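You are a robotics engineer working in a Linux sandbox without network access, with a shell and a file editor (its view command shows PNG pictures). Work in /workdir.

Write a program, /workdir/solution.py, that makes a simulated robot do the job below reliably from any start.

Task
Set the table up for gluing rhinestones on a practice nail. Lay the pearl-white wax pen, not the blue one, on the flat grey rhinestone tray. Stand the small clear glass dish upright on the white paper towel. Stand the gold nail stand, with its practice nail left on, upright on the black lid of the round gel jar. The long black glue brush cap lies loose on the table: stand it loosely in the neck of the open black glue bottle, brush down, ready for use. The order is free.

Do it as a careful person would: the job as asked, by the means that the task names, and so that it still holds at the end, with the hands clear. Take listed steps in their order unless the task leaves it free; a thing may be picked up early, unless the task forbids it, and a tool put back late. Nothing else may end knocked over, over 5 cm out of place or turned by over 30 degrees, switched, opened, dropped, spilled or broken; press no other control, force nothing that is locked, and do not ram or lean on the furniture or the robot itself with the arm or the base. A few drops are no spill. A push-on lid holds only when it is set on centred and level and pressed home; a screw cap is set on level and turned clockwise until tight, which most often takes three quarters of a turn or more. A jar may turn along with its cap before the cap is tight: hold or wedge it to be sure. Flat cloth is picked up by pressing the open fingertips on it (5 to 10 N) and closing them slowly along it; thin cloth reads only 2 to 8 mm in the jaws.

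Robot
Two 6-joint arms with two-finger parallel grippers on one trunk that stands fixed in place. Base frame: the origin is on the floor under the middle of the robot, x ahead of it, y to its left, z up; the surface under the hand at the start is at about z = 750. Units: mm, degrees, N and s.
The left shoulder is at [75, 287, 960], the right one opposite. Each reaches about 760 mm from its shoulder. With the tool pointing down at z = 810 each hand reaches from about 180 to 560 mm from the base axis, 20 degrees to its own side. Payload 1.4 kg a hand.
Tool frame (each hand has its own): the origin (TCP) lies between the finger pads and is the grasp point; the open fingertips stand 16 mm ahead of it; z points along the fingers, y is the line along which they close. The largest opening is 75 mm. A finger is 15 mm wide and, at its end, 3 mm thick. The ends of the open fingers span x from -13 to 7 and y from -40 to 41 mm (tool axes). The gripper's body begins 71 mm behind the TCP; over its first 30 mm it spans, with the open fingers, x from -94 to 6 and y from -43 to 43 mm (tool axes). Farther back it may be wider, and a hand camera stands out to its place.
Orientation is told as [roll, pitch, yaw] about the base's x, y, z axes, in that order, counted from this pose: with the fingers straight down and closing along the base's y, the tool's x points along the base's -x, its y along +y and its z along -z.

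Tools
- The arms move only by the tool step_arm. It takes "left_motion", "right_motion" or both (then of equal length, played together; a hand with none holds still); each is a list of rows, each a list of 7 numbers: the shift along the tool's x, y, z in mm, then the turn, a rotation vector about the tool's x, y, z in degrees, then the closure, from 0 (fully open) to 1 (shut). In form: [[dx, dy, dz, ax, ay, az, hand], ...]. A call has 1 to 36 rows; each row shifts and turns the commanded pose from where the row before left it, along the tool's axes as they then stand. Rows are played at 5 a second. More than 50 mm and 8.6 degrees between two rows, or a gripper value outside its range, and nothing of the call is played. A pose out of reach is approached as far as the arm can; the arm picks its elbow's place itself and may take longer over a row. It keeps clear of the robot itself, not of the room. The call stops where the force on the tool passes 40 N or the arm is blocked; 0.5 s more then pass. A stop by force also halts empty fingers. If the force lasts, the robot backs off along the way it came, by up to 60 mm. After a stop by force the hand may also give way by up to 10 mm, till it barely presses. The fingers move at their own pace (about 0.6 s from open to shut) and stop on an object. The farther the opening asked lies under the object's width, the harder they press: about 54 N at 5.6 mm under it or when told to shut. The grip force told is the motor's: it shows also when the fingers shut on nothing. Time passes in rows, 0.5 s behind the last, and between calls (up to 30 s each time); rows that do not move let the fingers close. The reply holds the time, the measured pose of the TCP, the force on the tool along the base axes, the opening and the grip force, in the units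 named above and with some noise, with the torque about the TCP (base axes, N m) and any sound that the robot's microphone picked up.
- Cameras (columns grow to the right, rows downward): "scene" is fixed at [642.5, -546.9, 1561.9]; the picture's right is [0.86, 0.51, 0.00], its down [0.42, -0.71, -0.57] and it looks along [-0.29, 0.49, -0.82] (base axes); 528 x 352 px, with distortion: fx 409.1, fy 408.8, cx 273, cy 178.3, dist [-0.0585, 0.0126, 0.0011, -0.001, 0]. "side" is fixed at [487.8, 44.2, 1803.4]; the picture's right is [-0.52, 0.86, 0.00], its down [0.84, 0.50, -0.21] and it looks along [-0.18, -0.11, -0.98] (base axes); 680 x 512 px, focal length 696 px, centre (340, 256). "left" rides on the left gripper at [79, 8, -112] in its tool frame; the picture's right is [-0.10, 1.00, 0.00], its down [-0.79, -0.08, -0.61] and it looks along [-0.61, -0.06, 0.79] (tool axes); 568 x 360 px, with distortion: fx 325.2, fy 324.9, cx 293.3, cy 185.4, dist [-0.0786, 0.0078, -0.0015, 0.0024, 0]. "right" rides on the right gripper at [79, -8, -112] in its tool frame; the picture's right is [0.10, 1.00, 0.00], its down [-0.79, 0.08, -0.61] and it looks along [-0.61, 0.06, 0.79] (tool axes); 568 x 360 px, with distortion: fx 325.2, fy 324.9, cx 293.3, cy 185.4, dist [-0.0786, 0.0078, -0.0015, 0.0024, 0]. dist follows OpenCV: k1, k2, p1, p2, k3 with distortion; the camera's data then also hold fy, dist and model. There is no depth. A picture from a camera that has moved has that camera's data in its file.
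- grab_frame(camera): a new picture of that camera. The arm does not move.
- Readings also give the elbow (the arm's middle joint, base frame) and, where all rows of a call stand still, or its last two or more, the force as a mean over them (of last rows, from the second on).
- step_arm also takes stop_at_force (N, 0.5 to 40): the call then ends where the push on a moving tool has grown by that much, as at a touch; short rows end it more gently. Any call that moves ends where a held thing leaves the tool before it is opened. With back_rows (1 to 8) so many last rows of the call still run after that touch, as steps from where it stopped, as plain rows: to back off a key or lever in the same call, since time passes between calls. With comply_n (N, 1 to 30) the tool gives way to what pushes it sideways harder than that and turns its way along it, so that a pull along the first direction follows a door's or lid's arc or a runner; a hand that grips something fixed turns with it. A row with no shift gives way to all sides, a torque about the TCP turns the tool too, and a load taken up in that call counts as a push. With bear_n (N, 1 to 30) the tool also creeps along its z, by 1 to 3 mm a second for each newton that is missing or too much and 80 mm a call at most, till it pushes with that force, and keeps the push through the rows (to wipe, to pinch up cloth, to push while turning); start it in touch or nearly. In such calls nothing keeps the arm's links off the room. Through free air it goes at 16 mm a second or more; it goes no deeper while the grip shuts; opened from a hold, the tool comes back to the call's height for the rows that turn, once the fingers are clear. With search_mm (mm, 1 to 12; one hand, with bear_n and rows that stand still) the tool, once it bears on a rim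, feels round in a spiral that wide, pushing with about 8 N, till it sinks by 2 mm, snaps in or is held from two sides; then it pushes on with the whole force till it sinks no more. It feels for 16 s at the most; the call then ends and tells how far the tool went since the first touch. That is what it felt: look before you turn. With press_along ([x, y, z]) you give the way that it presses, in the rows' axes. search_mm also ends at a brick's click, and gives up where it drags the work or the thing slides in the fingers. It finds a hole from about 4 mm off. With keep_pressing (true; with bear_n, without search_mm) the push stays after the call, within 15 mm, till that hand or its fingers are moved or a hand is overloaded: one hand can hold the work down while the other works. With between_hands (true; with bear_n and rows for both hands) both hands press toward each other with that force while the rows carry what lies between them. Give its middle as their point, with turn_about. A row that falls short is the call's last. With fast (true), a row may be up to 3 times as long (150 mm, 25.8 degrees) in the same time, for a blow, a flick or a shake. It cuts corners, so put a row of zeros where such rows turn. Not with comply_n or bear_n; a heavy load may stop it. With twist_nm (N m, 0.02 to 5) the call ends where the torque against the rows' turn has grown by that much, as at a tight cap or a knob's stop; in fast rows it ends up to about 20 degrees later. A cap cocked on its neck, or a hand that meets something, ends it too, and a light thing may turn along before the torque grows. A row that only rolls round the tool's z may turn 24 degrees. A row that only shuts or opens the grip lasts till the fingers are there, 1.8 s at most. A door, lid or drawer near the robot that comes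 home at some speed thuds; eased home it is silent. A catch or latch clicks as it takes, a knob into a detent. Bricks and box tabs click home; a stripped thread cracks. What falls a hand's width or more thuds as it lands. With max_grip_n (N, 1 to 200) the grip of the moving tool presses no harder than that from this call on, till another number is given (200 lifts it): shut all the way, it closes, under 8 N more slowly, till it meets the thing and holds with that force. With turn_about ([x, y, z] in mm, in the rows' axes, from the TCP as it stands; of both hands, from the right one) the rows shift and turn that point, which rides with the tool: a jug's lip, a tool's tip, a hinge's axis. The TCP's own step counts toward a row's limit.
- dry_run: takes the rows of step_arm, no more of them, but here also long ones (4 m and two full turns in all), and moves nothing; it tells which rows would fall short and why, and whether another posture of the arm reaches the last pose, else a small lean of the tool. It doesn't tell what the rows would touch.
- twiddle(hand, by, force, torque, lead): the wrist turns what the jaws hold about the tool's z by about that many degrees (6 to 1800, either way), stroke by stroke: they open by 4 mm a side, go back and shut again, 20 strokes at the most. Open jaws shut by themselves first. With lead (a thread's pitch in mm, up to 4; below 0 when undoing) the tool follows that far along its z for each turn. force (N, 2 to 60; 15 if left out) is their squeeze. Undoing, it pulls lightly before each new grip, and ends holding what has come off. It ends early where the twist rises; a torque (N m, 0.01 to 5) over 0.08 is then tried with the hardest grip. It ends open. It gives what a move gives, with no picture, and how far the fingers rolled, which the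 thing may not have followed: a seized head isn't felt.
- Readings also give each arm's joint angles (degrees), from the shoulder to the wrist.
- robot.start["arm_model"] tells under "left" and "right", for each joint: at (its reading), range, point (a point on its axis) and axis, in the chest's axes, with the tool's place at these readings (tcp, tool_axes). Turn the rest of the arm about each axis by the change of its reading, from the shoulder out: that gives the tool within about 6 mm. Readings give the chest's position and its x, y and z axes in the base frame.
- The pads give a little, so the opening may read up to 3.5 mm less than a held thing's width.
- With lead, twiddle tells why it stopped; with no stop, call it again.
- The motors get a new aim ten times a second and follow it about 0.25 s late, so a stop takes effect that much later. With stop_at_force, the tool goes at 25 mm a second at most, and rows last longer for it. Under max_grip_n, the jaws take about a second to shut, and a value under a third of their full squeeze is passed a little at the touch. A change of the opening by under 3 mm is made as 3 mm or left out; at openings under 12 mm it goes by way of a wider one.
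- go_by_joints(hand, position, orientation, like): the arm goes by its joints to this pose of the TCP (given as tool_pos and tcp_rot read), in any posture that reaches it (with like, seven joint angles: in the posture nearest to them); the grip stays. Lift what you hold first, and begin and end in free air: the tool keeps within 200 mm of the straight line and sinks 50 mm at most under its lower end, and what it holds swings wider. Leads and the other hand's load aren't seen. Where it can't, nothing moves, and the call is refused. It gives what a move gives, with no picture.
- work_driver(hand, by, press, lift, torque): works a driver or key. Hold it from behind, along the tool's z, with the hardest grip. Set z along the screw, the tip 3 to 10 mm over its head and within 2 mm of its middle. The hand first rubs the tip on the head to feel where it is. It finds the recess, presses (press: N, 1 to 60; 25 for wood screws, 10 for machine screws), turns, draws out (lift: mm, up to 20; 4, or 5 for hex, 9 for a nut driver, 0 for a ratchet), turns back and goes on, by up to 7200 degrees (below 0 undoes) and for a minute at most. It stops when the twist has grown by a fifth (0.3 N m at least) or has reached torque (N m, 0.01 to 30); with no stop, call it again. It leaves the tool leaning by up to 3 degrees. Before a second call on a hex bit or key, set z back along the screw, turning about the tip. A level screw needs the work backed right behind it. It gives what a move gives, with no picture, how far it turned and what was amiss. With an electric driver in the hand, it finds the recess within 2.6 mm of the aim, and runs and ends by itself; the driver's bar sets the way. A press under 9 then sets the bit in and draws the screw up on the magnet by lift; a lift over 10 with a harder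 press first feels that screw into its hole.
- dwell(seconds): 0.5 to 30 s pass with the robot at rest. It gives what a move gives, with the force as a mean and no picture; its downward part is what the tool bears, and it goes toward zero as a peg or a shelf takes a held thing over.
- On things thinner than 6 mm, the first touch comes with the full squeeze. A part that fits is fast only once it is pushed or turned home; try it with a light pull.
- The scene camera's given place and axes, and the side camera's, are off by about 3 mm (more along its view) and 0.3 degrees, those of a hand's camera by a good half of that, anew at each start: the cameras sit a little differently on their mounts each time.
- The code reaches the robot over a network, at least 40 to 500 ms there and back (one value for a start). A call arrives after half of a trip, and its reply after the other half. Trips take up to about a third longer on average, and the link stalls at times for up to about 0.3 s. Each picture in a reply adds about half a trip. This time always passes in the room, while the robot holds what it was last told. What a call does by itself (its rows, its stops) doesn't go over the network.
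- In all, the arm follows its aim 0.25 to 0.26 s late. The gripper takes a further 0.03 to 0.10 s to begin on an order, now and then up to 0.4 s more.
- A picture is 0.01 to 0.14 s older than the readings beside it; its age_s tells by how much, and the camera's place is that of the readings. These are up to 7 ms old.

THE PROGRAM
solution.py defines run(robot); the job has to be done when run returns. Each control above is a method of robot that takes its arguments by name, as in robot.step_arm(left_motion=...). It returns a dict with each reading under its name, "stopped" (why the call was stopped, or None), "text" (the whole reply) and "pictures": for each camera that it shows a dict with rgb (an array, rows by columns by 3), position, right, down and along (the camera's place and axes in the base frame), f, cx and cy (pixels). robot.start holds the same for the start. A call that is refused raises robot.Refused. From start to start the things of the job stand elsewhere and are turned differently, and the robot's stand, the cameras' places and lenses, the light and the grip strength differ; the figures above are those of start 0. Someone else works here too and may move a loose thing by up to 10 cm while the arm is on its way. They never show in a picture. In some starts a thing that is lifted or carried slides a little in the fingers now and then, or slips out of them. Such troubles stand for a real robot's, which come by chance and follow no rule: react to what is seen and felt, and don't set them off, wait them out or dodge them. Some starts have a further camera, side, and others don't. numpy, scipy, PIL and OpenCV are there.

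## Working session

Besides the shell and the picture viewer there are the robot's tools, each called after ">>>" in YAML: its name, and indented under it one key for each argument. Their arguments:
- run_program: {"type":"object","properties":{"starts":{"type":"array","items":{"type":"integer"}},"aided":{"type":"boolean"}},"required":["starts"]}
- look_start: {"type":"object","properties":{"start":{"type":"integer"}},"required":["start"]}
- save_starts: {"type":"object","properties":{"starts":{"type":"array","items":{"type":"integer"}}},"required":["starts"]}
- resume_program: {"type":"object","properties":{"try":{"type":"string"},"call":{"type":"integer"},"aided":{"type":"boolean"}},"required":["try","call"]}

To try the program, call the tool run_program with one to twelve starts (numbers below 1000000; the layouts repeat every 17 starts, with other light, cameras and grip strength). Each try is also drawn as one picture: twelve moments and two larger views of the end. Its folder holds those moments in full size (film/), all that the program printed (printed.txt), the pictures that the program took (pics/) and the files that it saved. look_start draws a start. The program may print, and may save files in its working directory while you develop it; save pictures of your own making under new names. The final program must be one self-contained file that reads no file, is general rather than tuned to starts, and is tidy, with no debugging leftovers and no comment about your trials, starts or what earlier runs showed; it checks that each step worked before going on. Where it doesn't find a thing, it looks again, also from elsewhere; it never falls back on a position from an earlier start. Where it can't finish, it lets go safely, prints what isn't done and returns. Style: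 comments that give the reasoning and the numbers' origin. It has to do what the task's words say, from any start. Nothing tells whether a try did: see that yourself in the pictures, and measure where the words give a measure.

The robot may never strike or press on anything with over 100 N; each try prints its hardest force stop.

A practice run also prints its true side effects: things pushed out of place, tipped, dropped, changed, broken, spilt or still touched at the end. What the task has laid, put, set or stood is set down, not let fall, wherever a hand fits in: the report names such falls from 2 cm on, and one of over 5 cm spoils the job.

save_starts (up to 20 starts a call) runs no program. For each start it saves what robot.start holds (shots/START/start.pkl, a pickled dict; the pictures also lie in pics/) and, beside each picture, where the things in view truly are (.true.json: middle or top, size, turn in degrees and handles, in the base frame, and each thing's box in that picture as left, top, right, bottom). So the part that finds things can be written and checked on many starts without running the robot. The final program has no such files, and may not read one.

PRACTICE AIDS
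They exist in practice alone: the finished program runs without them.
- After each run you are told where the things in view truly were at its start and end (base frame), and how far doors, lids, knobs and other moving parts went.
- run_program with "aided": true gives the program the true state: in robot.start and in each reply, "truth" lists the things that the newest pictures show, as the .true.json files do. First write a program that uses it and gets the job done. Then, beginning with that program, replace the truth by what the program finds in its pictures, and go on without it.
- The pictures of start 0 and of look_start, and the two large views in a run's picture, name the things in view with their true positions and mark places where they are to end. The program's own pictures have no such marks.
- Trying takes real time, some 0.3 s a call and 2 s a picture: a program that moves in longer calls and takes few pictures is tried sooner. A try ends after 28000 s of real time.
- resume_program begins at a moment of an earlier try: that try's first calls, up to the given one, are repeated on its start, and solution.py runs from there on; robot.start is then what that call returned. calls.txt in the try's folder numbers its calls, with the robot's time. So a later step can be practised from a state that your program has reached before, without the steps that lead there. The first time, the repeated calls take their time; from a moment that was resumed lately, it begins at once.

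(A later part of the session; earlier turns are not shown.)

```bash
cd /workdir; cat src/b_things.py; cat dev/harness.py dev/e9.py
```

```text
# ---------------------------------------------------------------------------------------------
# Colours. They are judged against the wood nearby, which takes out the light and the camera's cast.
# ---------------------------------------------------------------------------------------------

def tones(view):
    """Log brightness, blueness and greenness of each pixel, less those of the wood around it."""
    r, g, b = cv2.split(np.log(cv2.GaussianBlur(view.rgb.astype(np.float32), (0, 0), 0.6) + 6))
    wood = cv2.erode(view.wood().astype(np.float32), np.ones((5, 5)))
    tone = np.dstack([g, b - r, g - (r + b) / 2, np.ones_like(g)])
    around = cv2.resize(tone * wood[..., None], None, fx=1 / 8, fy=1 / 8, interpolation=cv2.INTER_AREA)
    around = cv2.GaussianBlur(around, (0, 0), 4) + 0.01 * around.mean((0, 1)) + 1e-9
    return cv2.split(tone[..., :3] - cv2.resize(around[..., :3] / around[..., 3:], g.shape[::-1]))


def likeness(view, colour):
    """How much each pixel is of that colour, 0 to 1; NaN where the hand is in the way.

    Each limit lies half way between the wood (0, 0, 0) and the thing as measured in pictures:
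    white (0.5, 0.45, 0), grey (0.2, 0.5, -0.05), black (-1.3, 0.4, -0.05), the glossy lid
    (-0.5, 0.55, -0.05), gold (0.3, -0.2, 0.15). The pink cushion has a greenness under -0.15.
    """
    if not view.cache:
        bright, blue, green = tones(view)

        def over(value, limit, softness):
            return 0.5 + 0.5 * np.tanh((value - limit) / softness)

        neutral = over(blue, 0.18, 0.1) * over(green, -0.13, 0.04)
        glare = over(view.rgb[..., 1].astype(np.float32), 238, 6)      # clipped, so brighter than it reads
        ridge = cv2.morphologyEx(bright + blue / 2, cv2.MORPH_TOPHAT, np.ones((11, 11)))
        images = {"pale": neutral * over(bright, -0.3, 0.15),
                  "white": neutral * np.maximum(over(bright - blue, -0.2, 0.2), glare),
                  "grey": neutral * over(bright, -0.4, 0.15) * over(blue - bright, 0.1, 0.15) * (1 - glare),
                  "streak": over(ridge, 0.12, 0.07) * over(blue, 0.08, 0.08),
                  "black": over(-bright, 0.6, 0.25),
                  "dark": np.maximum(over(-bright, 0.7, 0.2), over(blue, 0.25, 0.1) * over(-bright, 0.15, 0.15)),
                  "gold": over(green, 0.06, 0.04),
                  "wood": over(-abs(blue), -0.17, 0.05) * over(-abs(green), -0.05, 0.02) * over(bright, -0.8, 0.2)}
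        view.cache = {name: np.where(view.clear, image, np.nan).astype(np.float16) for name, image in images.items()}
    return view.cache[colour].astype(np.float32)


# ---------------------------------------------------------------------------------------------
# The things of the job: convex pieces, each with its colour (None: too changeable to be of use).
# ---------------------------------------------------------------------------------------------

def lathe(colour, *profile, lying=False):
    """A round body through (place along the axis, radius) pairs; the axis is z, or x if it lies."""
    around = np.linspace(0, 2 * np.pi, 24, endpoint=False)
    rings = [np.c_[r * np.cos(around), r * np.sin(around), np.full(24, s)] for s, r in profile]
    return [(colour, np.roll(np.r_[a, b], int(lying), 1)) for a, b in zip(rings, rings[1:])]


def slab(colour, length, width, height):
    return [(colour, box((-0.5, 0.5), (-0.5, 0.5), (0, 1)) * [length, width, height])]


def stencil(pieces, project, shape, colour):
    """A mask of where pieces of that colour (or all of them) show; later pieces cover earlier ones."""
    mask = np.zeros(shape, np.uint8)
    for own, points in pieces:
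        hull = cv2.convexHull(np.clip(project(points) * 16, -1e6, 1e6).astype(np.int32))
        cv2.fillConvexPoly(mask, hull, int(colour in (own, "all")), shift=4)
    return mask


class Thing:
    """A thing's shape and its pose as last seen."""

    def __init__(self, name, pieces, heights, limit, period=None, rest=0.0):
        self.name, self.pieces, self.pose, self.seen = name, pieces, None, False
        self.heights = heights      # of the cross-sections by which it is searched for
        self.limit = limit          # quality of fit between its own and that of what looks most like it
        self.period = period        # the turn on the table after which it looks the same; None if round
        self.rest = rest            # height of its origin over what it rests on
        self.shape = [points for _, points in pieces]
        self.points, self.skin = np.concatenate(self.shape), skin(self.shape, 3.0)
        self.colours = sorted({colour for colour, _ in pieces if colour})

    @property
    def place(self):
        return self.pose[:3, 3]

    def resting(self, x, y, yaw):
        return pose([x, y, TABLE + self.rest], turn([0, 0, yaw]))

    def outline(self, view, at):
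        """A mask of the pixels that it covers at that pose."""
        return stencil(self.pieces, lambda p: view.project(apply(at, p)), view.clear.shape, "all")

    def candidates(self, views, near, count=3):
        """The likeliest poses on the table, each with the share of bare wood around it.

        The thing's cross-sections are slid over the views' fused top view at their heights.
        """
        pitch, size = 2.0, 101
        layers = []
        for height in self.heights:
            cut = [(c, p) for c, p in self.pieces if p[:, 2].min() <= height - self.rest <= p[:, 2].max()]
            layers += [(cut, c, fuse(views, c, pitch, TABLE + height)) for c in {c for c, _ in cut if c}]
        wood = np.minimum(3 * fuse(views, "wood", pitch, TABLE), 1)     # few views see behind a thing
        best, best_yaw, best_free = np.full((3, *wood.shape), -9.0)
        for yaw in np.arange(0, self.period or 1, 4):
            def drawn(pieces, colour="all", margin=0):
                axes = turn([0, 0, yaw])[[1, 0]].T / pitch
                mask = stencil(pieces, lambda p: p @ axes + size // 2, (size, size), colour)
                return cv2.dilate(mask, np.ones((2 * margin + 1,) * 2)).astype(np.float32)

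            score, ring = 0, drawn(self.pieces, margin=5) - drawn(self.pieces, margin=1)
            free = cv2.filter2D(wood, -1, ring / ring.sum(), borderType=cv2.BORDER_CONSTANT)
            free = cv2.dilate(free, np.ones((21, 21)))      # so that the table's edge doesn't push the peak
            for cut, colour, top in layers:
                inside, ring = drawn(cut, colour), drawn(cut, colour, 4) * (1 - drawn(cut, margin=1))
                score += cv2.filter2D(top, -1, inside / inside.sum() - ring / ring.sum()) * free ** 2
            better = score > best
            best[better], best_yaw[better], best_free[better] = score[better], yaw, free[better]
        places = AREA[0] + pitch * np.dstack(np.indices(best.shape))
        likely = plausible(places, near)
        best *= likely
        found = []
        for _ in range(count):
            cell = np.unravel_index(best.argmax(), best.shape)
            found.append((self.resting(*places[cell], best_yaw[cell]), best_free[cell] * likely[cell]))
            best[np.linalg.norm(places - places[cell], axis=2) < max(25, np.ptp(self.points[:, 0]) / 2)] = -9
        return found

    def best_views(self, views, at):
        """The four views that show most of the thing at that pose from nearby."""
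        def remoteness(view):
            shown = np.nan_to_num(sample(view.clear.astype(np.float32), view.project(apply(at, self.points)))).mean()
            return np.linalg.norm(view.eye - at[:3, 3]) / (shown + 0.01) ** 2

        return sorted(views, key=remoteness)[:4]

    def fit(self, views, start):
        """The pose, slid level from start, at which its outline best covers its colours, and how well it does."""
        freedom = np.eye(6)[[0, 1, 5] if self.period else [0, 1]]
        fine, windows = 3, []       # masks are drawn three times as fine as the picture
        for view in self.best_views(views, start):
            shown = view.project(apply(start, self.points))
            scale = view.lens[0, 0] / np.linalg.norm(start[:3, 3] - view.eye)       # pixels a mm
            low = np.maximum(shown.min(0) - 12 * scale, 0)
            high = np.minimum(shown.max(0) + 12 * scale, view.clear.shape[::-1])
            if (high - low).min() > 4:
                grid = np.dstack(np.meshgrid(*(np.arange(a, b, 1 / fine) for a, b in zip(low, high))))
                windows += [(view, low, scale, colour, sample(likeness(view, colour), grid)) for colour in self.colours]
        votes = [np.nan_to_num(image - 0.5) for *_, image in windows]

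        def masks(at, only=None):
            for view, low, _, colour, image in windows:
                yield stencil(self.pieces, lambda p: (view.project(apply(at, p)) - low) * fine,
                              image.shape, only or colour)

        def cost(x):
            at = nudged(start, x @ freedom)
            return 20 * x @ x - sum(cv2.mean(v, m)[0] * cv2.countNonZero(m) for v, m in zip(votes, masks(at)))

        x = np.zeros(len(freedom))
        for stride in (2.5, 0.7):
            options = {"initial_simplex": x + stride * np.eye(len(x) + 1, len(x), -1), "xatol": 0.08, "fatol": np.inf}
            x = minimize(cost, x, method="Nelder-Mead", options=options).x
        best = nudged(start, x @ freedom)
        # The quality is how much more of the colour there is on the thing than in a 4 mm band round it.
        on, off = {colour: [] for colour in self.colours}, {colour: [] for colour in self.colours}
        for (_, _, scale, colour, image), mask, body in zip(windows, masks(best), masks(best, "all")):
            band = cv2.distanceTransform(1 - mask, cv2.DIST_L2, 3) < 4 * scale * fine
            on[colour].append(image[(mask > 0) & np.isfinite(image)])
            off[colour].append(image[band & (body == 0) & np.isfinite(image)])

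        def share(values):
            values = np.concatenate(values + [[]])
            return values.sum() / (len(values) + 20 * fine ** 2)

        contrasts = [share(on[colour]) - share(off[colour]) for colour in self.colours]
        contrasts = np.maximum(contrasts, max(0, *contrasts) / 10)      # the lamp's sheen may drown a pale part
        return best, np.prod(contrasts) ** (1 / len(contrasts))

    def edges(self, view, at, freedom):
        """For points all round the outline: how much of an edge the picture shows at each step of a
        quarter pixel across it, and by how many steps each of the nudges moves the point."""
        fine, shown = 4, view.project(apply(at, self.skin))
        shown = np.clip(shown, -50, np.add(view.clear.shape[::-1], 50))
        low = shown.min(0) - 8
        shape = (fine * (np.ptp(shown, axis=0) + 16)).astype(int)[::-1]
        body, black = (stencil(self.pieces, lambda p: (view.project(apply(at, p)) - low) * fine, shape, colour)
                       for colour in ("all", "black"))
        body[0, 0] = 1      # so that there is a contour even where the thing is out of sight
        contour = max(cv2.findContours(body, cv2.RETR_EXTERNAL, cv2.CHAIN_APPROX_NONE)[0], key=len)[:, 0]
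        outward = unit((np.roll(contour, -6, 0) - np.roll(contour, 6, 0))[::fine] @ [[0, 1], [-1, 0]])
        contour = contour[::fine]
        pixels = low + contour / fine
        image = np.where(view.clear[..., None], view.rgb, np.nan).astype(np.float32)
        across = sample(image, pixels[:, None] + outward[:, None] * np.arange(-163, 164)[:, None] / fine)
        rise = across[:, 6:] - across[:, :-6]
        # A black part is darker than what is behind it; the pale stem may be lighter or darker.
        black = black[contour[:, 1], contour[:, 0], None] > 0
        edge = np.where(black, np.maximum(rise.mean(2), 0), abs(rise).mean(2))
        edge /= cv2.dilate(np.nan_to_num(edge), np.ones((1, 21))) + 12      # a clear edge now counts about 1
        edge /= 1 + black * (across[:, :-6].mean(2) / (0.8 * np.nanmedian(image))) ** 4
        seen, edge = np.isfinite(edge[:, 160]), np.nan_to_num(edge - 0.15)  # grain and noise give 0.15
        anchors = self.skin[cKDTree(shown).query(pixels)[1]]
        moved = np.array([view.project(apply(nudged(at, 0.1 * nudge), anchors)) for nudge in freedom])
        return edge, 10 * fine * ((moved - view.project(apply(at, anchors))) * outward).sum(2).T, seen

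    def align(self, sightings, freedom):
        """The nudge that best lays the outline on the pictures' edges, and the share of it that it finds.

        Each sighting is a view and the pose that the thing should have in it. The rows of freedom
        are likely sizes of the nudge. Unlike fit, this doesn't rely on wood behind the thing.
        """
        edge, moves, seen = map(np.concatenate, zip(*(self.edges(view, at, freedom) for view, at in sightings)))
        random, rows = np.random.default_rng(0), np.arange(len(edge))
        mean, spread = np.zeros(len(freedom)), np.eye(len(freedom))
        for count in [15000] + [1200] * 15:     # draw many nudges, and close in on the best of them
            tries = random.multivariate_normal(mean, spread, count)
            found = edge[rows, np.clip(tries @ moves.T + 160.5, 0, 320).astype(int)]
            best = np.argsort(2 * (tries ** 2).sum(1) - found.sum(1))[:50]
            mean, spread = tries[best].mean(0), 1.5 * np.cov(tries[best].T)
        return mean @ freedom, found[best[0]].sum() / (seen.sum() + 10)

    def confirm(self, views, start):
        """Refine the pose from start, if the thing still shows there. Tells whether it does."""
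        found, quality = self.fit(views, start)
        note("confirm", self.name, gap(found, start), quality)
        still = quality > 0.18 and np.linalg.norm(gap(found, start)[:3]) < 8    # bare table gives under 0.1
        self.pose = found if still else self.pose
        return still

    def find(self, views, taken):
        """Look for the thing on the table: where it was, or else anywhere but at the places taken by others."""
        if self.seen and self.confirm(views, self.resting(*self.place[:2], bearing(self.pose[:3, 0]))):
            return
        best, near, self.seen = self.limit, self.place if self.seen else None, False
        for start, free in self.candidates(views, near):
            found, quality = self.fit(views, start)
            note("  candidate", self.name, found[:2, 3], quality * free)
            if quality * free > best and all(np.linalg.norm((found[:3, 3] - place)[:2]) > 18 for place in taken):
                best, self.pose, self.seen = quality * free, found, True


class Glass(Thing):
    """A clear thing. The lamp's sheen on the wood can drown its tint, so its edges count most."""

    def fit(self, views, start):
        found, tint = super().fit(views, start)
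        nudge, edges = self.align([(view, found) for view in self.best_views(views, found)], 3 * np.eye(6)[:2])
        return nudged(found, nudge), (tint + 2 * edges) / 3

    def ripple(self, views, at, ground):
        """How many times rougher the pictures are within its outline than on the plain ground around it."""
        ratios = []
        for view in self.best_views(views, at):
            shade = np.log(view.rgb.min(2) + 6.0)       # the least overexposed of the three colours
            rough = abs(cv2.GaussianBlur(shade, (0, 0), 1.2) - cv2.GaussianBlur(shade, (0, 0), 2.5))
            plain = cv2.erode(ground.outline(view, ground.pose) * view.clear, np.ones((17, 17))) > 0
            own = self.outline(view, at)
            inside, outside = rough[plain & (own > 0)], rough[plain & (cv2.dilate(own, np.ones((15, 15))) == 0)]
            if min(len(inside), len(outside)) > 100:
                ratios.append(inside.mean() / (np.median(outside) + 0.0005))
        return np.median(ratios) if ratios else 0.0


def plausible(places, near):
    """A weight for finding a thing there: within 100 mm of where it was, or else in front of the robot."""
    middle, reach = ([380, 0], 420) if near is None else (near[:2], 125)
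    return np.minimum(1, reach / (np.linalg.norm(places - middle, axis=-1) + 1)) ** 2


def fuse(views, colour, pitch, height):
    """The views' mean likeness to the colour on a level plane, near views counting most."""
    total, weight = 0, 0.05
    for view in views:
        flat = view.flatten(likeness(view, colour), pitch, height, np.nan)
        x, y = (AREA[0, k] + pitch * np.arange(flat.shape[k]) - view.eye[k] for k in (0, 1))
        near = np.isfinite(flat) * 300 ** 2 / (np.add.outer(x * x, y * y) + (view.eye[2] - height) ** 2)
        total, weight = total + np.nan_to_num(flat) * near, weight + near
    return (total / weight).astype(np.float32)


def make_things():
    """Sizes are measured from close pictures; origins lie under the middle, or on the axis if it lies."""
    return [
        Thing("pen", lathe(None, (-72, 1), (-46, 5), (54, 5), lying=True)
              + lathe("white", (-42, 3.6), (42, 3.6), lying=True)
              + lathe("white", (54, 4.6), (72, 1), lying=True), [5], 0.38, 360, 5.0),
        Thing("tray", slab("grey", 89, 61, 8), [5], 0.4, 180),
        Glass("dish", lathe(None, (0, 18.5), (28, 20.8)) + lathe("streak", (27, 20.8), (28, 20.8))
              + lathe("pale", (27, 17.3), (28, 17.3)), [27.5], 0.25),
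        Thing("towel", slab("white", 120, 110, 1), [1], 0.42, 180),
        Thing("stand", lathe(None, (0, 16), (2.5, 16)) + lathe("gold", (2.5, 16), (6, 6))
              + lathe(None, (6, 4.5), (32, 4.5)) + lathe(None, (32, 9), (36, 9)), [4], 0.35),
        Thing("jar", lathe(None, (0, 26), (8, 30), (24, 30), (32, 25)) + lathe("dark", (32, 25.5), (45, 25.5)),
              [40], 0.29),
        Thing("cap", lathe("black", (47.5, 6.8), (46, 7.4), (0, 7.2), (-3.5, 7.7), (-7.2, 9), lying=True)
              + lathe("pale", (-7.2, 1.2), (-37, 1.2), (-47.5, 1.9), lying=True), [8.5], 0.35, 360, 8.5),
        Thing("bottle", lathe("black", (0, 12.4), (5, 12.7), (15, 9), (38, 10.8), (43, 9), (45, 5.8), (56.2, 5.8)),
              [4, 25, 42], 0.55),
    ]


# ===== development harness =====
import pickle, time, traceback
np.set_printoptions(precision=1, suppress=True, linewidth=190, sign=' ', floatmode='fixed')
LOG = []; SNAPS = []; NOTES = []
def note(*a):
    NOTES.append(f"[{len(LOG)}|{len(SNAPS)}] " + ' '.join(f"{x:.2f}" if isinstance(x, float) else str(x) for x in a))
def snap(view, **more):
    job = KEEP.get('job')
    SNAPS.append(dict({k: (v.copy() if k == 'clear' else v) for k, v in vars(view).items() if k != 'cache'}, call=len(LOG), truth=dict(KEEP['robot'].truth),
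                      poses={n: t.pose for n, t in job.things.items()}, arms={a.side: (a.here, a.width, a.load and a.load.name, None if a.hold is None else a.hold.copy()) for a in job.arms}, **more))
KEEP = {}
class Proxy:
    def __init__(s, robot): s._r = robot; s.start = robot.start; s.Refused = robot.Refused; s.truth = {}; s.note(robot.start)
    def note(s, r):
        for t in r.get('truth') or []: s.truth[t['name']] = t
    def __getattr__(s, name):
        def call(**kw):
            r = getattr(s._r, name)(**kw); LOG.append((name, kw, {k: v for k, v in r.items() if k != 'pictures'})); s.note(r)
            if r.get('stopped'): note('STOPPED', r['stopped'])
            return r
        return call
_Job = Job
class Job(_Job):
    def __init__(s, robot): KEEP['job'] = s; _Job.__init__(s, robot)
_run = globals().get('run')
def run(robot):
    robot = KEEP['robot'] = Proxy(robot); t = time.time(); keep = {}
    try: experiment(robot, keep)
    except Exception: traceback.print_exc(file=__import__('sys').stdout)
    finally:
        print('real', round(time.time() - t), 'cpu', round(time.process_time()), 'calls', len(LOG))
        open('notes.txt', 'w').write('\n'.join(NOTES) + '\n')
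        job = KEEP['job']
        survey = [{k: v for k, v in vars(w).items() if k != 'cache'} for w in job.table.views] if job.table else []
        pickle.dump(dict(start=robot.start, log=LOG, truth=robot.truth, snaps=SNAPS, survey=survey, clutter=job.clutter,
                         errors={a.side: a.chain.error for a in job.arms}, **keep), open('log.pkl', 'wb'))
def experiment(robot, keep):
    _run(robot)
```

```bash
cd /workdir; cat runs/024_start2017/printed.txt | head -20; grep -n "holder" runs/024_start2017/notes.txt; awk '/holder/{f=1} f' runs/024_start2017/notes.txt | grep -v "land\|  bottle" | cut -c1-150 | head -150
```

```text
Setback: the jar is no longer where it was.
Setback: the right arm was stopped: stopped in row 4 (right hand): the held thing left the tool; the commanded pose is now the measured one.
Done: the dish is on the towel.
Done: the pen is on the tray.
Done: the stand is on the jar.
Done: the cap is on the bottle.
real 1466 cpu 215 calls 851
187:[536|95] holder left -45
[536|95] holder left -45
[536|95] lookout [ 65.0  40.0   0.0]
[543|96] confirm cap [-0.0 -0.1  0.0  0.0  0.0 -0.1] 0.68
[546|97] confirm cap [ 0.4  0.2  0.0  0.0  0.0  0.0] 0.76
[557|98] confirm cap [ 0.1  0.1  0.0  0.0  0.0 -0.3] 0.40
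[560|98] width 17.60
[567|98] hold [ 1.8 -3.0  0.1  0.0  0.0  0.0] 0.50
[573|100] confirm bottle [ 0.1 -0.5  0.0  0.0  0.0  0.0] 0.82
[576|100] swing [-3.5  3.5 -0.0  9.5  9.5 -0.1] 0.45
[576|100] swing [ 0.1 -0.1  0.9 -0.1 -0.1  0.0] 0.59
[577|100] hold [ 1.9 -1.9  3.2  0.0  0.0  0.0] 0.41
[577|102] gauge [-1.5  1.7 -0.2  0.3 -0.2 -0.0] 0.42 bottle [ 510.5 -134.7  750.0]
[577|102]    rim [ 10.4  -9.7 -12.4  -9.5  -9.3   0.1]
[579|102] swing [-0.2  0.2 -1.9  0.0  0.0 -0.0] 0.49
[579|102] swing [ 0.0 -0.0 -1.8  0.1  0.1 -0.0] 0.48
[580|102] hold [ 0.3 -0.3  0.3  0.0  0.0  0.0] 0.39
[580|104] gauge [-0.0  0.6 -0.1 -0.2  0.1  0.0] 0.40 bottle [ 510.5 -134.4  750.0]
[580|104]    rim [ 4.8 -4.5 -5.9 -6.6 -7.1 -0.2]
[582|104] swing [ 0.3 -0.3 -1.9 -0.2 -0.2  0.0] 0.52
[582|104] swing [-0.0  0.0 -1.8  0.0  0.0 -0.0] 0.51
[583|104] hold [ 0.2 -0.2 -0.1  0.0  0.0  0.0] 0.41
[583|106] gauge [ 0.5  0.9  2.5 -0.2  0.1  0.0] 0.40 bottle [ 510.9 -134.3  750.0]
[583|106]    rim [ 0.9 -1.2 -6.5 -4.1 -4.6 -0.1]
[585|106] swing [ 0.1 -0.1 -4.2  0.0  0.0 -0.0] 0.50
[585|106] swing [-0.1  0.1 -4.1  0.0  0.0 -0.0] 0.50
[586|106] hold [-0.3  0.1  0.1  0.0  0.0  0.0] 0.44
[586|108] gauge [ 0.8  0.2  0.8 -0.1  0.1  0.0] 0.42 bottle [ 511.0 -134.3  750.0]
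[586|108]    rim [-0.3 -0.3 -5.8 -3.0 -3.5  0.0]
[588|108] swing [-0.2  0.2 -4.7  0.0  0.0 -0.0] 0.48
[588|108] swing [ 0.0 -0.0 -4.9 -0.0 -0.0  0.0] 0.47
[589|108] hold [-0.6  0.9 -0.4  0.0  0.0  0.0] 0.45
[589|110] gauge [ 1.0 -0.5  1.5  0.0 -0.1  0.0] 0.41 bottle [ 510.7 -134.4  750.0]
[589|110]    rim [-0.5 -0.1 -5.3 -2.1 -2.4  0.1]
[591|110] swing [-0.0  0.0 -5.9 -0.0 -0.0  0.0] 0.45
[591|110] swing [-0.0  0.0 -5.9  0.0  0.0 -0.0] 0.45
[592|110] hold [ 0.1 -0.2  0.1  0.0  0.0  0.0] 0.49
[592|112] gauge [ 0.7  1.0 -0.9  0.1  0.1 -0.0] 0.41 bottle [ 510.9 -134.3  750.0]
[592|112]    rim [-0.8  0.3 -2.8 -1.6 -1.7  0.1]
[601|112] swing [-0.2  0.2 -5.3 -0.0 -0.0  0.0] 0.42
[601|112] swing [ 0.0 -0.0 -5.3 -0.1 -0.1  0.0] 0.42
[602|112] hold [ 0.1 -0.1  0.0  0.0  0.0  0.0] 0.52
[602|114] gauge [-0.0  0.2 -2.1 -0.0  0.0 -0.0] 0.41 bottle [ 511.0 -133.8  750.0]
[602|114] inside [ 0.9  0.4  2.9  0.1 -0.0  0.2]
[610|114] hold [ 0.1 -0.2  0.4  0.0  0.0  0.0] 0.52
[610|116] gauge [-0.5  0.0 -0.6  0.3  0.3 -0.0] 0.48 bottle [ 510.8 -134.1  750.0]
[610|116]    rim [ 0.8 -0.3 -7.7 -0.1 -0.3 -0.1]
[613|116] hold [ 0.9 -1.0  1.0  0.0  0.0  0.0] 0.63
[613|118] gauge [-1.7  0.7 -0.8  0.1  0.1 -0.0] 0.51 bottle [ 510.7 -134.1  750.0]
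[613|118]    rim [ 0.9 -0.1 -3.0 -0.2 -0.3 -0.1]
[616|118] hold [ 1.0 -0.9  1.0  0.0  0.0  0.0] 0.58
[616|120] gauge [-0.7  0.9  1.6 -0.2  0.1  0.0] 0.43 bottle [ 510.9 -134.0  750.0]
[616|120]    rim [ 0.7 -0.2 -2.0 -0.1 -0.4 -0.1]
[619|120] hold [ 0.4 -0.5  0.4  0.0  0.0  0.0] 0.61
[619|122] gauge [-0.6  0.6  1.6  0.4  0.1 -0.0] 0.45 bottle [ 510.6 -134.1  750.0]
[619|122]    rim [ 0.3 -0.5 -1.3 -0.4 -0.5 -0.1]
[622|122] hold [ 0.7 -0.7  0.6  0.0  0.0  0.0] 0.53
[622|124] gauge [-0.0  0.5  2.1 -0.2 -0.3 -0.0] 0.39 bottle [ 511.6 -135.4  750.0]
[622|124]    rim [ 0.3 -0.3 -2.2 -0.0  0.4  0.1]
[628|124] hold [ 1.0 -1.0  0.7  0.0  0.0  0.0] 0.54
[628|126] gauge [-0.6  1.0  1.9  0.3  0.2 -0.0] 0.40 bottle [ 512.9 -136.4  750.0]
[628|126]    rim [ 0.4 -0.4 -2.8  0.2  0.4  0.1]
[631|126] hold [ 0.2 -0.4  0.4  0.0  0.0  0.0] 0.53
[631|128] gauge [ 0.5  0.7  1.9 -0.1 -0.1  0.0] 0.42 bottle [ 513.0 -136.7  750.0]
[631|128]    rim [ 0.4 -0.4 -3.3  0.4  0.5  0.2]
[634|128] hold [ 0.0  0.1 -0.1  0.0  0.0  0.0] 0.51
[634|130] gauge [ 0.2 -0.1  2.1  0.0 -0.2  0.0] 0.39 bottle [ 513.3 -136.9  750.0]
[634|130]    rim [ 0.3 -0.5 -3.2  0.4  0.8  0.1]
[637|130] hold [-0.0 -0.1 -0.1  0.0  0.0  0.0] 0.51
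[637|132] gauge [-0.5 -0.3  2.6  0.2  0.2 -0.0] 0.46 bottle [ 514.5 -138.6  750.0]
[637|132]    rim [ 0.5 -0.8 -2.8  0.5  0.5  0.0]
[640|132] hold [-0.0  0.1  0.1  0.0  0.0  0.0] 0.52
[640|134] gauge [ 0.6  0.3  2.3 -0.0  0.1 -0.0] 0.40 bottle [ 514.5 -138.8  750.0]
[640|134]    rim [ 0.2 -0.9 -3.1  0.5  0.4  0.0]
[643|134] hold [-0.3  0.3 -0.4  0.0  0.0  0.0] 0.50
[643|136] gauge [ 0.7  0.2  2.6  0.2  0.0 -0.0] 0.42 bottle [ 514.9 -139.2  750.0]
[643|136]    rim [ 0.3 -1.0 -2.9  0.3  0.4  0.1]
[646|136] hold [-0.2  0.3 -0.2  0.0  0.0  0.0] 0.51
[646|138] gauge [-0.1 -0.3  2.7  0.2  0.2 -0.0] 0.45 bottle [ 514.9 -139.4  750.0]
[646|138]    rim [ 0.4 -1.1 -2.6  0.1  0.2  0.1]
[649|138] hold [-0.2  0.2  0.1  0.0  0.0  0.0] 0.51
[649|140] gauge [ 0.2  0.0  2.4 -0.4 -0.1  0.0] 0.42 bottle [ 516.2 -140.5  750.0]
[649|140]    rim [ 0.4 -0.8 -2.7  0.6  0.5  0.1]
[652|140] hold [-0.0 -0.0 -0.1  0.0  0.0  0.0] 0.52
[652|142] gauge [-0.1  0.1  2.5  0.3  0.0 -0.0] 0.41 bottle [ 516.1 -141.0  750.0]
[652|142]    rim [ 0.4 -0.9 -2.6  0.4  0.4  0.1]
[655|142] hold [ 0.2 -0.1  0.1  0.0  0.0  0.0] 0.53
[655|144] gauge [-0.1  0.3  2.6 -0.2  0.0  0.0] 0.41 bottle [ 516.6 -141.8  750.0]
[655|144]    rim [ 0.4 -0.8 -2.5  0.5  0.3  0.1]
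[658|144] hold [ 0.1 -0.1  0.1  0.0  0.0  0.0] 0.53
[658|146] gauge [-0.2 -0.2  2.4  0.3  0.3 -0.0] 0.45 bottle [ 518.0 -143.3  750.0]
[658|146]    rim [ 0.6 -0.8 -3.0  0.4  0.2  0.1]
[661|146] hold [-0.4  0.2 -0.1  0.0  0.0  0.0] 0.54
[661|148] gauge [ 0.5 -0.2  2.9 -0.0 -0.0  0.0] 0.40 bottle [ 518.1 -143.4  750.0]
[661|148]    rim [ 0.5 -0.7 -2.5  0.3  0.1  0.0]
[664|148] hold [ 0.0  0.1 -0.0  0.0  0.0  0.0] 0.51
[664|150] gauge [-0.1  0.1  2.5  0.1 -0.2  0.0] 0.42 bottle [ 518.2 -143.8  750.0]
[740|168] confirm bottle [ 1.8 -4.6  0.0  0.0  0.0  0.0] 0.60
[740|168] confirm jar [-0.2  0.0  0.0  0.0  0.0  0.0] 0.61
[740|168] confirm towel [-0.0  0.3  0.0  0.0  0.0  0.2] 0.70
[740|168] confirm tray [-0.8 -0.2  0.0  0.0  0.0  0.0] 0.63
[740|168] in place dish [ 0.0  0.0  0.0  0.0  0.0  0.0] 5.75
[740|168] in place pen [ 0.5 -0.4  0.0  0.0  0.0 -0.2] 0.64
[740|168] in place stand [ 8.2 -1.8  0.0  0.0  0.0  0.0] 0.00
[740|168] confirm stand [ 0.2 -0.8  0.0  0.0  0.0  0.0] 0.72
[740|168] in place cap [ 0.0  0.1  1.9  0.0 -0.1  0.0] 0.53
[740|168] stock ['stand'] {'pen': [451.0, 146.0, 763.0], 'tray': [450.0, 146.0, 750.0], 'dish': [568.0, 116.0, 752.0], 'towel': [568.0, 116.0, 750.0],
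[740|168] plan stand (np.float64(3.006508823808869), 'right', array([-14.9,  16.0,   0.0]))
[747|169] confirm stand [-0.3  0.4  0.0  0.0  0.0  0.0] 0.79
[750|170] confirm stand [-0.4  0.1  0.0  0.0  0.0  0.0] 0.79
[761|171] confirm stand [-0.4  0.2  0.0  0.0  0.0  0.0] 0.78
[764|171] width 30.50
[766|172] confirm stand [-0.6 -1.5  0.0  0.0  0.0  0.0] 0.79
[771|173] confirm jar [ 1.1  0.3  0.0  0.0  0.0  0.0] 0.74
[785|173] set down -1.04 [ 1.5  0.1 -1.0  0.0 -0.5  0.1]
[851|191] confirm bottle [-0.0 -0.2  0.0  0.0  0.0  0.0] 0.58
[851|191] confirm jar [-1.0 -0.1  0.0  0.0  0.0  0.0] 0.32
[851|191] confirm towel [ 0.1  0.0  0.0  0.0  0.0 -0.1] 0.68
[851|191] confirm tray [ 0.2  0.3  0.0  0.0  0.0 -0.0] 0.63
[851|191] in place dish [ 0.0  0.0  0.0  0.0  0.0  0.0] 5.19
[851|191] in place pen [ 0.8 -0.6  0.0  0.0  0.0  0.2] 0.52
[851|191] in place stand [ 3.0 -0.8  0.0  0.0  0.0  0.0] 0.61
[851|191] in place cap [-0.0  0.3  1.8  0.0  0.0  0.0] 0.53
[851|191] stock [] {'pen': [451.0, 146.0, 763.0], 'tray': [450.0, 146.0, 750.0], 'dish': [568.0, 116.0, 752.0], 'towel': [568.0, 116.0, 750.0], 'stand
```

```bash
cd /workdir; cat dev/snaps.py dev/crop.py dev/pics.py | head -90; ls runs | tr '\n' ' '
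```

```text
# usage: snaps.py run cols scale i j k ... : pictures with model overlays
exec(open('/workdir/dev/load.py').read())
TH={t.name:t for t in make_things()}
def draw(d,models=True):
    v=toview(d); im=bgr(v.rgb)
    if models:
        P=dict(d['poses'])
        for side,(here,w,load,hold) in d['arms'].items():
            if load: P[load]=here@hold
        for n,t in TH.items():
            if P[n] is None or ((P[n][:3,3]-v.eye)@v.pose[:3,2])<20: continue
            for col in t.colours:
                m=stencil(t.pieces,lambda p:v.project(apply(P[n],p)),im.shape[:2],col)
                cv2.drawContours(im,cv2.findContours(m,cv2.RETR_LIST,cv2.CHAIN_APPROX_NONE)[0],-1,(0,255,0),1)
    return im
if __name__=='__main__':
    ims=[]
    for run in sys.argv[1].split(','):
        D=pickle.load(open(f'runs/{run}/log.pkl','rb'))
        for i in sys.argv[4:]:
            if int(i)<len(D['snaps']):
                im=draw(D['snaps'][int(i)],not os.environ.get('RAW')); cv2.putText(im,f"{run[-3:]} {i}",(4,14),0,0.5,(0,255,255)); ims.append(im)
    mont(ims,int(sys.argv[2]),'v/a.png',float(sys.argv[3]))
# crop.py run thing size_mm i j ... : zoomed crops round a thing, raw and with overlay
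exec(open('/workdir/dev/snaps.py').read().split("if __name__")[0])
ims=[]
for run in sys.argv[1].split(','):
    D=pickle.load(open(f'runs/{run}/log.pkl','rb'))
    for i in sys.argv[4:]:
        d=D['snaps'][int(i)]; v=toview(d); p=d['poses'][sys.argv[2]]
        for side,(here,w,load,hold) in d['arms'].items():
            if load==sys.argv[2]: p=here@hold
        c=v.project(p[:3,3]); s=np.linalg.norm(v.eye-p[:3,3])/v.lens[0,0]*380/float(sys.argv[3]); lo=c-190/s
        im=bgr(cv2.warpAffine(v.rgb,np.array([[s,0,-lo[0]*s],[0,s,-lo[1]*s]]),(380,380),flags=cv2.INTER_CUBIC)); t=TH[sys.argv[2]]
        for col in t.colours:
            m=stencil(t.pieces,lambda q:(v.project(apply(p,q))-lo)*s,im.shape[:2],col)
            cv2.drawContours(im,cv2.findContours(m,cv2.RETR_LIST,cv2.CHAIN_APPROX_NONE)[0],-1,(0,255,0),1)
        cv2.putText(im,f"{run[-2:]} {i}",(4,14),0,0.5,(0,255,255)); ims.append(im)
mont(ims,4,'v/a.png')
# pics.py run cols scale name... : montage of a run's raw pictures
import sys,cv2,numpy as np,glob
run,cols,sc=sys.argv[1],int(sys.argv[2]),float(sys.argv[3]); ims=[]
for n in sys.argv[4:]:
    f=glob.glob(f'/workdir/runs/{run}/pics/{int(n):03d}_*.png')[0]; im=cv2.resize(cv2.imread(f),None,fx=sc,fy=sc,interpolation=cv2.INTER_AREA)
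    cv2.putText(im,f.split('/')[-1][:-4],(4,14),0,0.5,(0,255,255)); ims.append(im)
while len(ims)%cols: ims.append(ims[0]*0)
cv2.imwrite('/workdir/v/a.png',np.vstack([np.hstack(ims[i:i+cols]) for i in range(0,len(ims),cols)]))
002_start0 003_start6 004_start1 004_start11 004_start6 005_start6 006_start0 006_start11 007_start18 007_start19 007_start20 007_start21 007_start22 007_start23 007_start24 007_start25 007_start26 008_start17 008_start27 008_start28 008_start29 008_start30 008_start31 008_start32 008_start33 009_start18 009_start19 010_start17 010_start18 010_start22 010_start28 011_start17 011_start18 011_start22 011_start28 012_start19 012_start20 012_start21 012_start32 013_start19 013_start20 014_start19 014_start21 014_start22 014_start28 015_start22 016_start34 016_start35 016_start36 016_start37 016_start38 016_start39 017_start40 017_start41 017_start42 017_start43 017_start44 017_start45 017_start46 017_start47 017_start48 017_start49 017_start50 017_start55 018_start56 018_start57 018_start58 018_start59 018_start60 018_start61 018_start62 019_start56 019_start59 019_start61 019_start62 019_start63 019_start69 020_start1000 020_start1001 020_start1002 020_start1003 020_start1004 020_start1005 021_start1000 021_start1001 022_start2011 022_start2012 022_start2013 022_start2014 022_start2015 022_start2016 022_start2017 022_start2018 022_start2019 022_start2020 023_start2017 024_start1000 024_start2017 024_start2032 024_start2034 
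```

```bash
cd /workdir; RAW=1 python dev/crop.py 024_start2017 stand 90 169 170 171 172 2>&1 | tail -3; grep -i -A12 '"nail_stand\|nail stand' shots/0/pics/000_scene.true.json 2>/dev/null | head -40; ls shots | head -3; ls shots/0 shots/0/pics 2>/dev/null
```

```text
{"time_s": 0.0, "things": [{"name": "pearl wax pen", "centre": [299.0, -76.0, 755.0], "size": [145.0, 10.0, 10.0], "yaw": -68.0, "tilt": 0, "foot_top_z": [750.0, 760.0], "box": [242, 147, 254, 196]}, {"name": "rhinestone tray", "centre": [399.0, 86.0, 754.0], "size": [90.0, 62.0, 8.0], "yaw": -100.0, "tilt": 0, "foot_top_z": [750.0, 758.0], "box": [295, 127, 335, 158]}, {"name": "dappen dish", "centre": [353.0, 312.0, 764.0], "size": [43.0, 41.0, 28.0], "yaw": -31.0, "tilt": 0, "foot_top_z": [750.0, 778.0], "box": [331, 73, 345, 89]}, {"name": "paper towel", "centre": [519.0, 111.0, 751.0], "corners": [[442.0, 143.0, 750.0], [478.0, 38.0, 750.0], [591.0, 77.0, 750.0], [556.0, 181.0, 750.0]], "top_z": 752.0, "own_corners": [[556.0, 181.0, 750.0], [556.0, 181.0, 751.0], [591.0, 77.0, 751.0], [591.0, 77.0, 750.0]], "lies_open": 0.53, "box": [335, 135, 386, 177]}, {"name": "gold nail stand", "centre": [450.0, -370.0, 768.0], "size": [32.0, 32.0, 36.0], "yaw": 90.0, "tilt": 0, "foot_top_z": [750.0, 786.0], "box": [225, 298, 241, 314]}, {"name": "gel jar lid", "centre": [496.0, -234.0, 789.0], "size": [51.0, 51.0, 13.0], "yaw": 90.0, "tilt": 0, "foot_top_z": [782.0, 795.0], "box": [275, 242, 300, 268]}, {"name": "glue brush cap", "centre": [418.0, -70.0, 759.0], "size": [18.0, 18.0, 95.0], "yaw": 90.0, "tilt": 90, "foot_top_z": [750.0, 768.0], "box": [275, 179, 312, 200]}, {"name": "nail glue bottle", "centre": [497.0, -60.0, 778.0], "size": [27.0, 27.0, 57.0], "yaw": 126.0, "tilt": 0, "foot_top_z": [750.0, 807.0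], "box": [319, 186, 331, 207]}, {"name": "primer brush cap", "centre": [383.0, -275.0, 787.0], "size": [16.0, 16.0, 62.0], "yaw": 98.0, "tilt": 0, "foot_top_z": [756.0, 818.0], "box": [225, 235, 233, 248]}, {"name": "nail drill handpiece", "centre": [315.0, 197.0, 766.0], "size": [134.0, 19.0, 19.0], "yaw": 90.0, "tilt": 1, "foot_top_z": [757.0, 776.0], "box": [294, 85, 320, 117]}, {"name": "primer bottle", "centre": [383.0, -275.0, 774.0], "size": [20.0, 20.0, 49.0], "yaw": 98.0, "tilt": 0, "foot_top_z": [750.0, 799.0], "box": [226, 243, 236, 257]}, {"name": "handpiece cradle", "centre": [315.0, 200.0, 761.0], "size": [75.0, 40.0, 22.0], "yaw": 90.0, "tilt": 0, "foot_top_z": [750.0, 772.0], "box": [295, 89, 320, 115]}, {"name": "cotton swab", "centre": [336.0, -279.0, 752.0], "size": [74.0, 5.0, 5.0], "yaw": -168.0, "tilt": 0, "foot_top_z": [750.0, 755.0], "box": [196, 238, 226, 249]}, {"name": "liner brush", "centre": [424.0, -219.0, 755.0], "size": [154.0, 9.0, 9.0], "yaw": 23.0, "tilt": 0, "foot_top_z": [750.0, 759.0], "box": [226, 234, 296, 245]}, {"name": "blue wax pen", "centre": [383.0, -294.0, 756.0], "size": [145.0, 12.0, 12.0], "yaw": -173.0, "tilt": 0, "foot_top_z": [750.0, 762.0], "box": [195, 245, 257, 272]}, {"name": "sanding band", "centre": [315.0, 281.0, 766.0], "moves": "turns", "axis": [0.0, 1.0, 0.0], "pivot": [315.0, 264.0, 766.0], "now": -0.0, "shut_open": [0.0, 360.0]}]}
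0
1
10
shots/0:
pics
start.pkl

shots/0/pics:
000_left.json
000_left.png
000_left.true.json
000_right.json
000_right.png
000_right.true.json
000_scene.json
000_scene.png
000_scene.true.json
000_side.json
000_side.png
000_side.true.json
```

View /workdir/v/a.png

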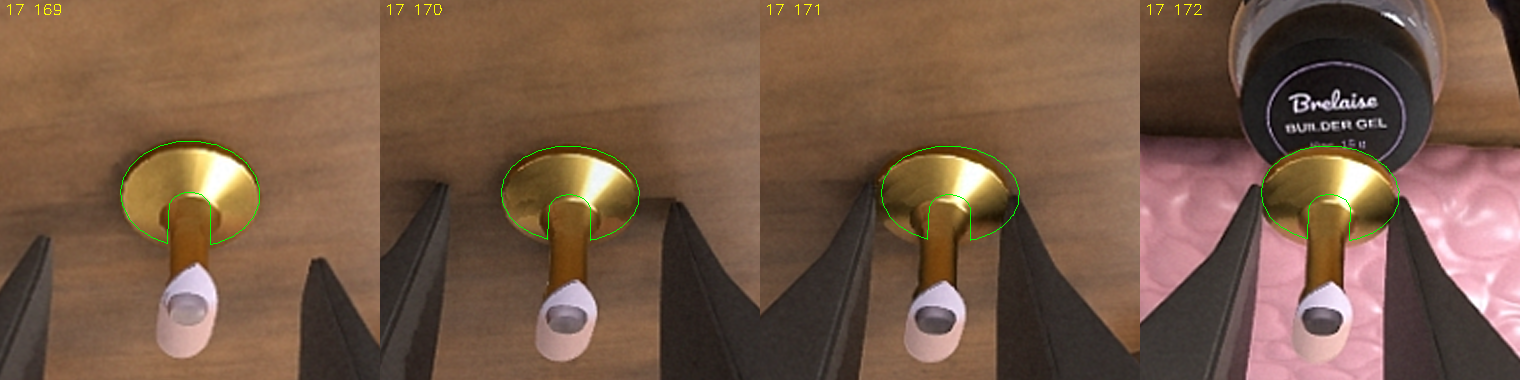

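```bash
cd /workdir; awk '/holder/{f=1} f' runs/024_start2017/notes.txt | grep -v "hold " | cut -c1-110 | sed -n '8,100p' | grep -v "swing \[ 0.0\|confirm" | head -80
```

```text
[551|97]    land 2.31 [-0.2  0.3 -2.3  0.3  0.0  0.1]
[552|97]    land 2.10 [-0.3  0.6 -2.1  0.3  0.0  0.2]
[553|97]    land 2.00 [-0.3  0.7 -2.0  0.4 -0.1  0.1]
[553|97] landed 2.00 [ 0.3 -0.7  2.0 -0.4  0.1 -0.1]
[560|98] width 17.60
[576|100] swing [-3.5  3.5 -0.0  9.5  9.5 -0.1] 0.45
[576|100] swing [ 0.1 -0.1  0.9 -0.1 -0.1  0.0] 0.59
[577|102]   bottle [-0.5 -0.6  1.1  0.0  0.1  0.0] 0.61
[577|102]   bottle [-0.4  1.7 -2.1  0.1 -0.1  0.0] 0.27
[577|102] gauge [-1.5  1.7 -0.2  0.3 -0.2 -0.0] 0.42 bottle [ 510.5 -134.7  750.0]
[577|102]    rim [ 10.4  -9.7 -12.4  -9.5  -9.3   0.1]
[579|102] swing [-0.2  0.2 -1.9  0.0  0.0 -0.0] 0.49
[580|104]   bottle [-0.7 -1.2  1.0  0.1  0.2  0.0] 0.59
[580|104]   bottle [-0.8  0.4 -2.8 -0.0  0.0  0.0] 0.23
[580|104] gauge [-0.0  0.6 -0.1 -0.2  0.1  0.0] 0.40 bottle [ 510.5 -134.4  750.0]
[580|104]    rim [ 4.8 -4.5 -5.9 -6.6 -7.1 -0.2]
[582|104] swing [ 0.3 -0.3 -1.9 -0.2 -0.2  0.0] 0.52
[582|104] swing [-0.0  0.0 -1.8  0.0  0.0 -0.0] 0.51
[583|106]   bottle [-0.3 -1.4  1.1  0.1  0.2  0.0] 0.59
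[583|106]   bottle [-0.9  0.9 -2.6  0.5 -0.5  0.0] 0.27
[583|106] gauge [ 0.5  0.9  2.5 -0.2  0.1  0.0] 0.40 bottle [ 510.9 -134.3  750.0]
[583|106]    rim [ 0.9 -1.2 -6.5 -4.1 -4.6 -0.1]
[585|106] swing [ 0.1 -0.1 -4.2  0.0  0.0 -0.0] 0.50
[585|106] swing [-0.1  0.1 -4.1  0.0  0.0 -0.0] 0.50
[586|108]   bottle [-0.8 -1.9  1.4  0.0  0.0  0.0] 0.58
[586|108]   bottle [-1.4  0.8 -0.5  0.0 -0.0  0.0] 0.32
[586|108] gauge [ 0.8  0.2  0.8 -0.1  0.1  0.0] 0.42 bottle [ 511.0 -134.3  750.0]
[586|108]    rim [-0.3 -0.3 -5.8 -3.0 -3.5  0.0]
[588|108] swing [-0.2  0.2 -4.7  0.0  0.0 -0.0] 0.48
[589|110]   bottle [-1.0 -1.8  1.2  0.0  0.1  0.0] 0.59
[589|110]   bottle [-1.5  0.6 -1.2  0.0 -0.0  0.0] 0.38
[589|110] gauge [ 1.0 -0.5  1.5  0.0 -0.1  0.0] 0.41 bottle [ 510.7 -134.4  750.0]
[589|110]    rim [-0.5 -0.1 -5.3 -2.1 -2.4  0.1]
[591|110] swing [-0.0  0.0 -5.9 -0.0 -0.0  0.0] 0.45
[591|110] swing [-0.0  0.0 -5.9  0.0  0.0 -0.0] 0.45
[592|112]   bottle [-0.6 -1.7  1.3 -0.0 -0.1  0.0] 0.59
[592|112]   bottle [-1.1  0.1  0.9  0.1 -0.1  0.0] 0.41
[592|112] gauge [ 0.7  1.0 -0.9  0.1  0.1 -0.0] 0.41 bottle [ 510.9 -134.3  750.0]
[592|112]    rim [-0.8  0.3 -2.8 -1.6 -1.7  0.1]
[593|112]    land 4.02 [ 0.5  0.5 -4.0 -1.1 -1.2  0.2]
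[594|112]    land 0.05 [ 0.5 -0.0 -0.1 -0.9 -1.0  0.1]
[595|112]    land -1.87 [-0.1 -0.1  1.9 -0.6 -0.7  0.1]
[596|112]    land 9.10 [-0.1  0.8 -9.1 -0.3 -0.4  0.2]
[597|112]    land 7.10 [ 0.2  0.5 -7.1 -0.3 -0.4  0.2]
[598|112]    land 4.68 [-0.3 -0.2 -4.7 -0.0 -0.1  0.1]
[599|112]    land 1.19 [ 0.5 -0.0 -1.2 -0.1 -0.2  0.2]
[600|112]    land -0.91 [ 0.7  0.2  0.9 -0.1 -0.2  0.2]
[601|112] swing [-0.2  0.2 -5.3 -0.0 -0.0  0.0] 0.42
[602|114]   bottle [-0.7 -1.2  1.2 -0.0 -0.0  0.0] 0.59
[602|114]   bottle [-5.4  6.2  1.7 -0.1  0.1  0.0] 0.48
[602|114] gauge [-0.0  0.2 -2.1 -0.0  0.0 -0.0] 0.41 bottle [ 511.0 -133.8  750.0]
[602|114] inside [ 0.9  0.4  2.9  0.1 -0.0  0.2]
[603|114]    land 6.79 [-0.1 -0.3 -6.8  0.1  0.2  0.1]
[604|114]    land 5.49 [ 0.3  0.2 -5.5  0.2  0.3  0.2]
[605|114]    land 2.82 [ 0.2 -0.1 -2.8  0.1  0.1  0.2]
[606|114]    land 2.81 [-0.5  0.4 -2.8  0.3  0.5 -0.1]
[607|114]    land 0.48 [-0.5 -0.2 -0.5  0.4  0.2 -0.0]
[608|114]    land -3.15 [ 0.6 -0.2  3.1  0.2  0.0 -0.1]
[610|116]   bottle [-0.6 -1.1  0.6 -0.0 -0.0  0.0] 0.58
[610|116]   bottle [-4.5  4.7 -0.3 -0.1  0.1  0.0] 0.46
[610|116] gauge [-0.5  0.0 -0.6  0.3  0.3 -0.0] 0.48 bottle [ 510.8 -134.1  750.0]
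[610|116]    rim [ 0.8 -0.3 -7.7 -0.1 -0.3 -0.1]
[613|118]   bottle [-0.3 -0.4  0.3 -0.0 -0.0  0.0] 0.58
[613|118]   bottle [-3.8  3.9 -1.0 -0.5  0.6  0.0] 0.36
[613|118] gauge [-1.7  0.7 -0.8  0.1  0.1 -0.0] 0.51 bottle [ 510.7 -134.1  750.0]
[613|118]    rim [ 0.9 -0.1 -3.0 -0.2 -0.3 -0.1]
[616|120]   bottle [-0.6 -1.7  1.3 -0.0 -0.1  0.0] 0.57
[616|120]   bottle [-3.1  3.2 -3.2 -0.0  0.0  0.0] 0.33
[616|120] gauge [-0.7  0.9  1.6 -0.2  0.1  0.0] 0.43 bottle [ 510.9 -134.0  750.0]
[616|120]    rim [ 0.7 -0.2 -2.0 -0.1 -0.4 -0.1]
[619|122]   bottle [-1.0 -1.6  1.0 -0.0 -0.0  0.0] 0.57
[619|122]   bottle [-3.6  3.4 -2.9 -0.1  0.2  0.0] 0.32
[619|122] gauge [-0.6  0.6  1.6  0.4  0.1 -0.0] 0.45 bottle [ 510.6 -134.1  750.0]
[619|122]    rim [ 0.3 -0.5 -1.3 -0.4 -0.5 -0.1]
[622|124]   bottle [ 0.5 -2.3  0.7 -0.2 -0.4  0.0] 0.55
[622|124]   bottle [-2.0  1.8 -3.3  0.1 -0.1  0.0] 0.33
[622|124] gauge [-0.0  0.5  2.1 -0.2 -0.3 -0.0] 0.39 bottle [ 511.6 -135.4  750.0]
[622|124]    rim [ 0.3 -0.3 -2.2 -0.0  0.4  0.1]
[623|124]    land 5.06 [-0.0 -0.1 -5.1  0.2  0.4  0.1]
[624|124]    land 5.13 [-0.7 -0.3 -5.1  0.3  0.5 -0.0]
```

```bash
cd /workdir; python dev/crop.py 024_start2017 bottle 200 101 100 111 110 117 116 129 128 2>&1 | tail -3; sed -n 1,12p dev/rimstat.py
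```

```text
import re,glob,sys,numpy as np
for f in sum([sorted(glob.glob(g+'/notes.txt')) for g in sys.argv[1:]],[]):
    L=open(f).read().split('\n'); idx=[i for i,l in enumerate(L) if '] holder' in l]
    if not idx: continue
    S=L[idx[-1]:]; h=float(S[0].split()[-1]); side=S[0].split()[-2][0]
    seq=''.join('r' if '  rim' in l else 'l' if '   land ' in l else '' for l in S); seq=re.sub('l+','L',seq).lstrip('L')
    H=[np.array(re.search(r'hold \[(.*)\]',l)[1].split(),float) for l in S if '] hold [' in l]; d=sum(H[:3]) if H else np.zeros(6); c,s=np.cos(np.radians(h)),np.sin(np.radians(h))
    G=[float(l.split(']')[2].split()[0]) for l in S if '] gauge' in l]
    print(f[5:8],f[14:-10],side,f'h{h:.0f} fwd{d[0]*c+d[1]*s:.1f} side{-d[0]*s+d[1]*c:.1f} q{np.median(G):.2f}',[len(x) for x in seq.split('L') if x])
```

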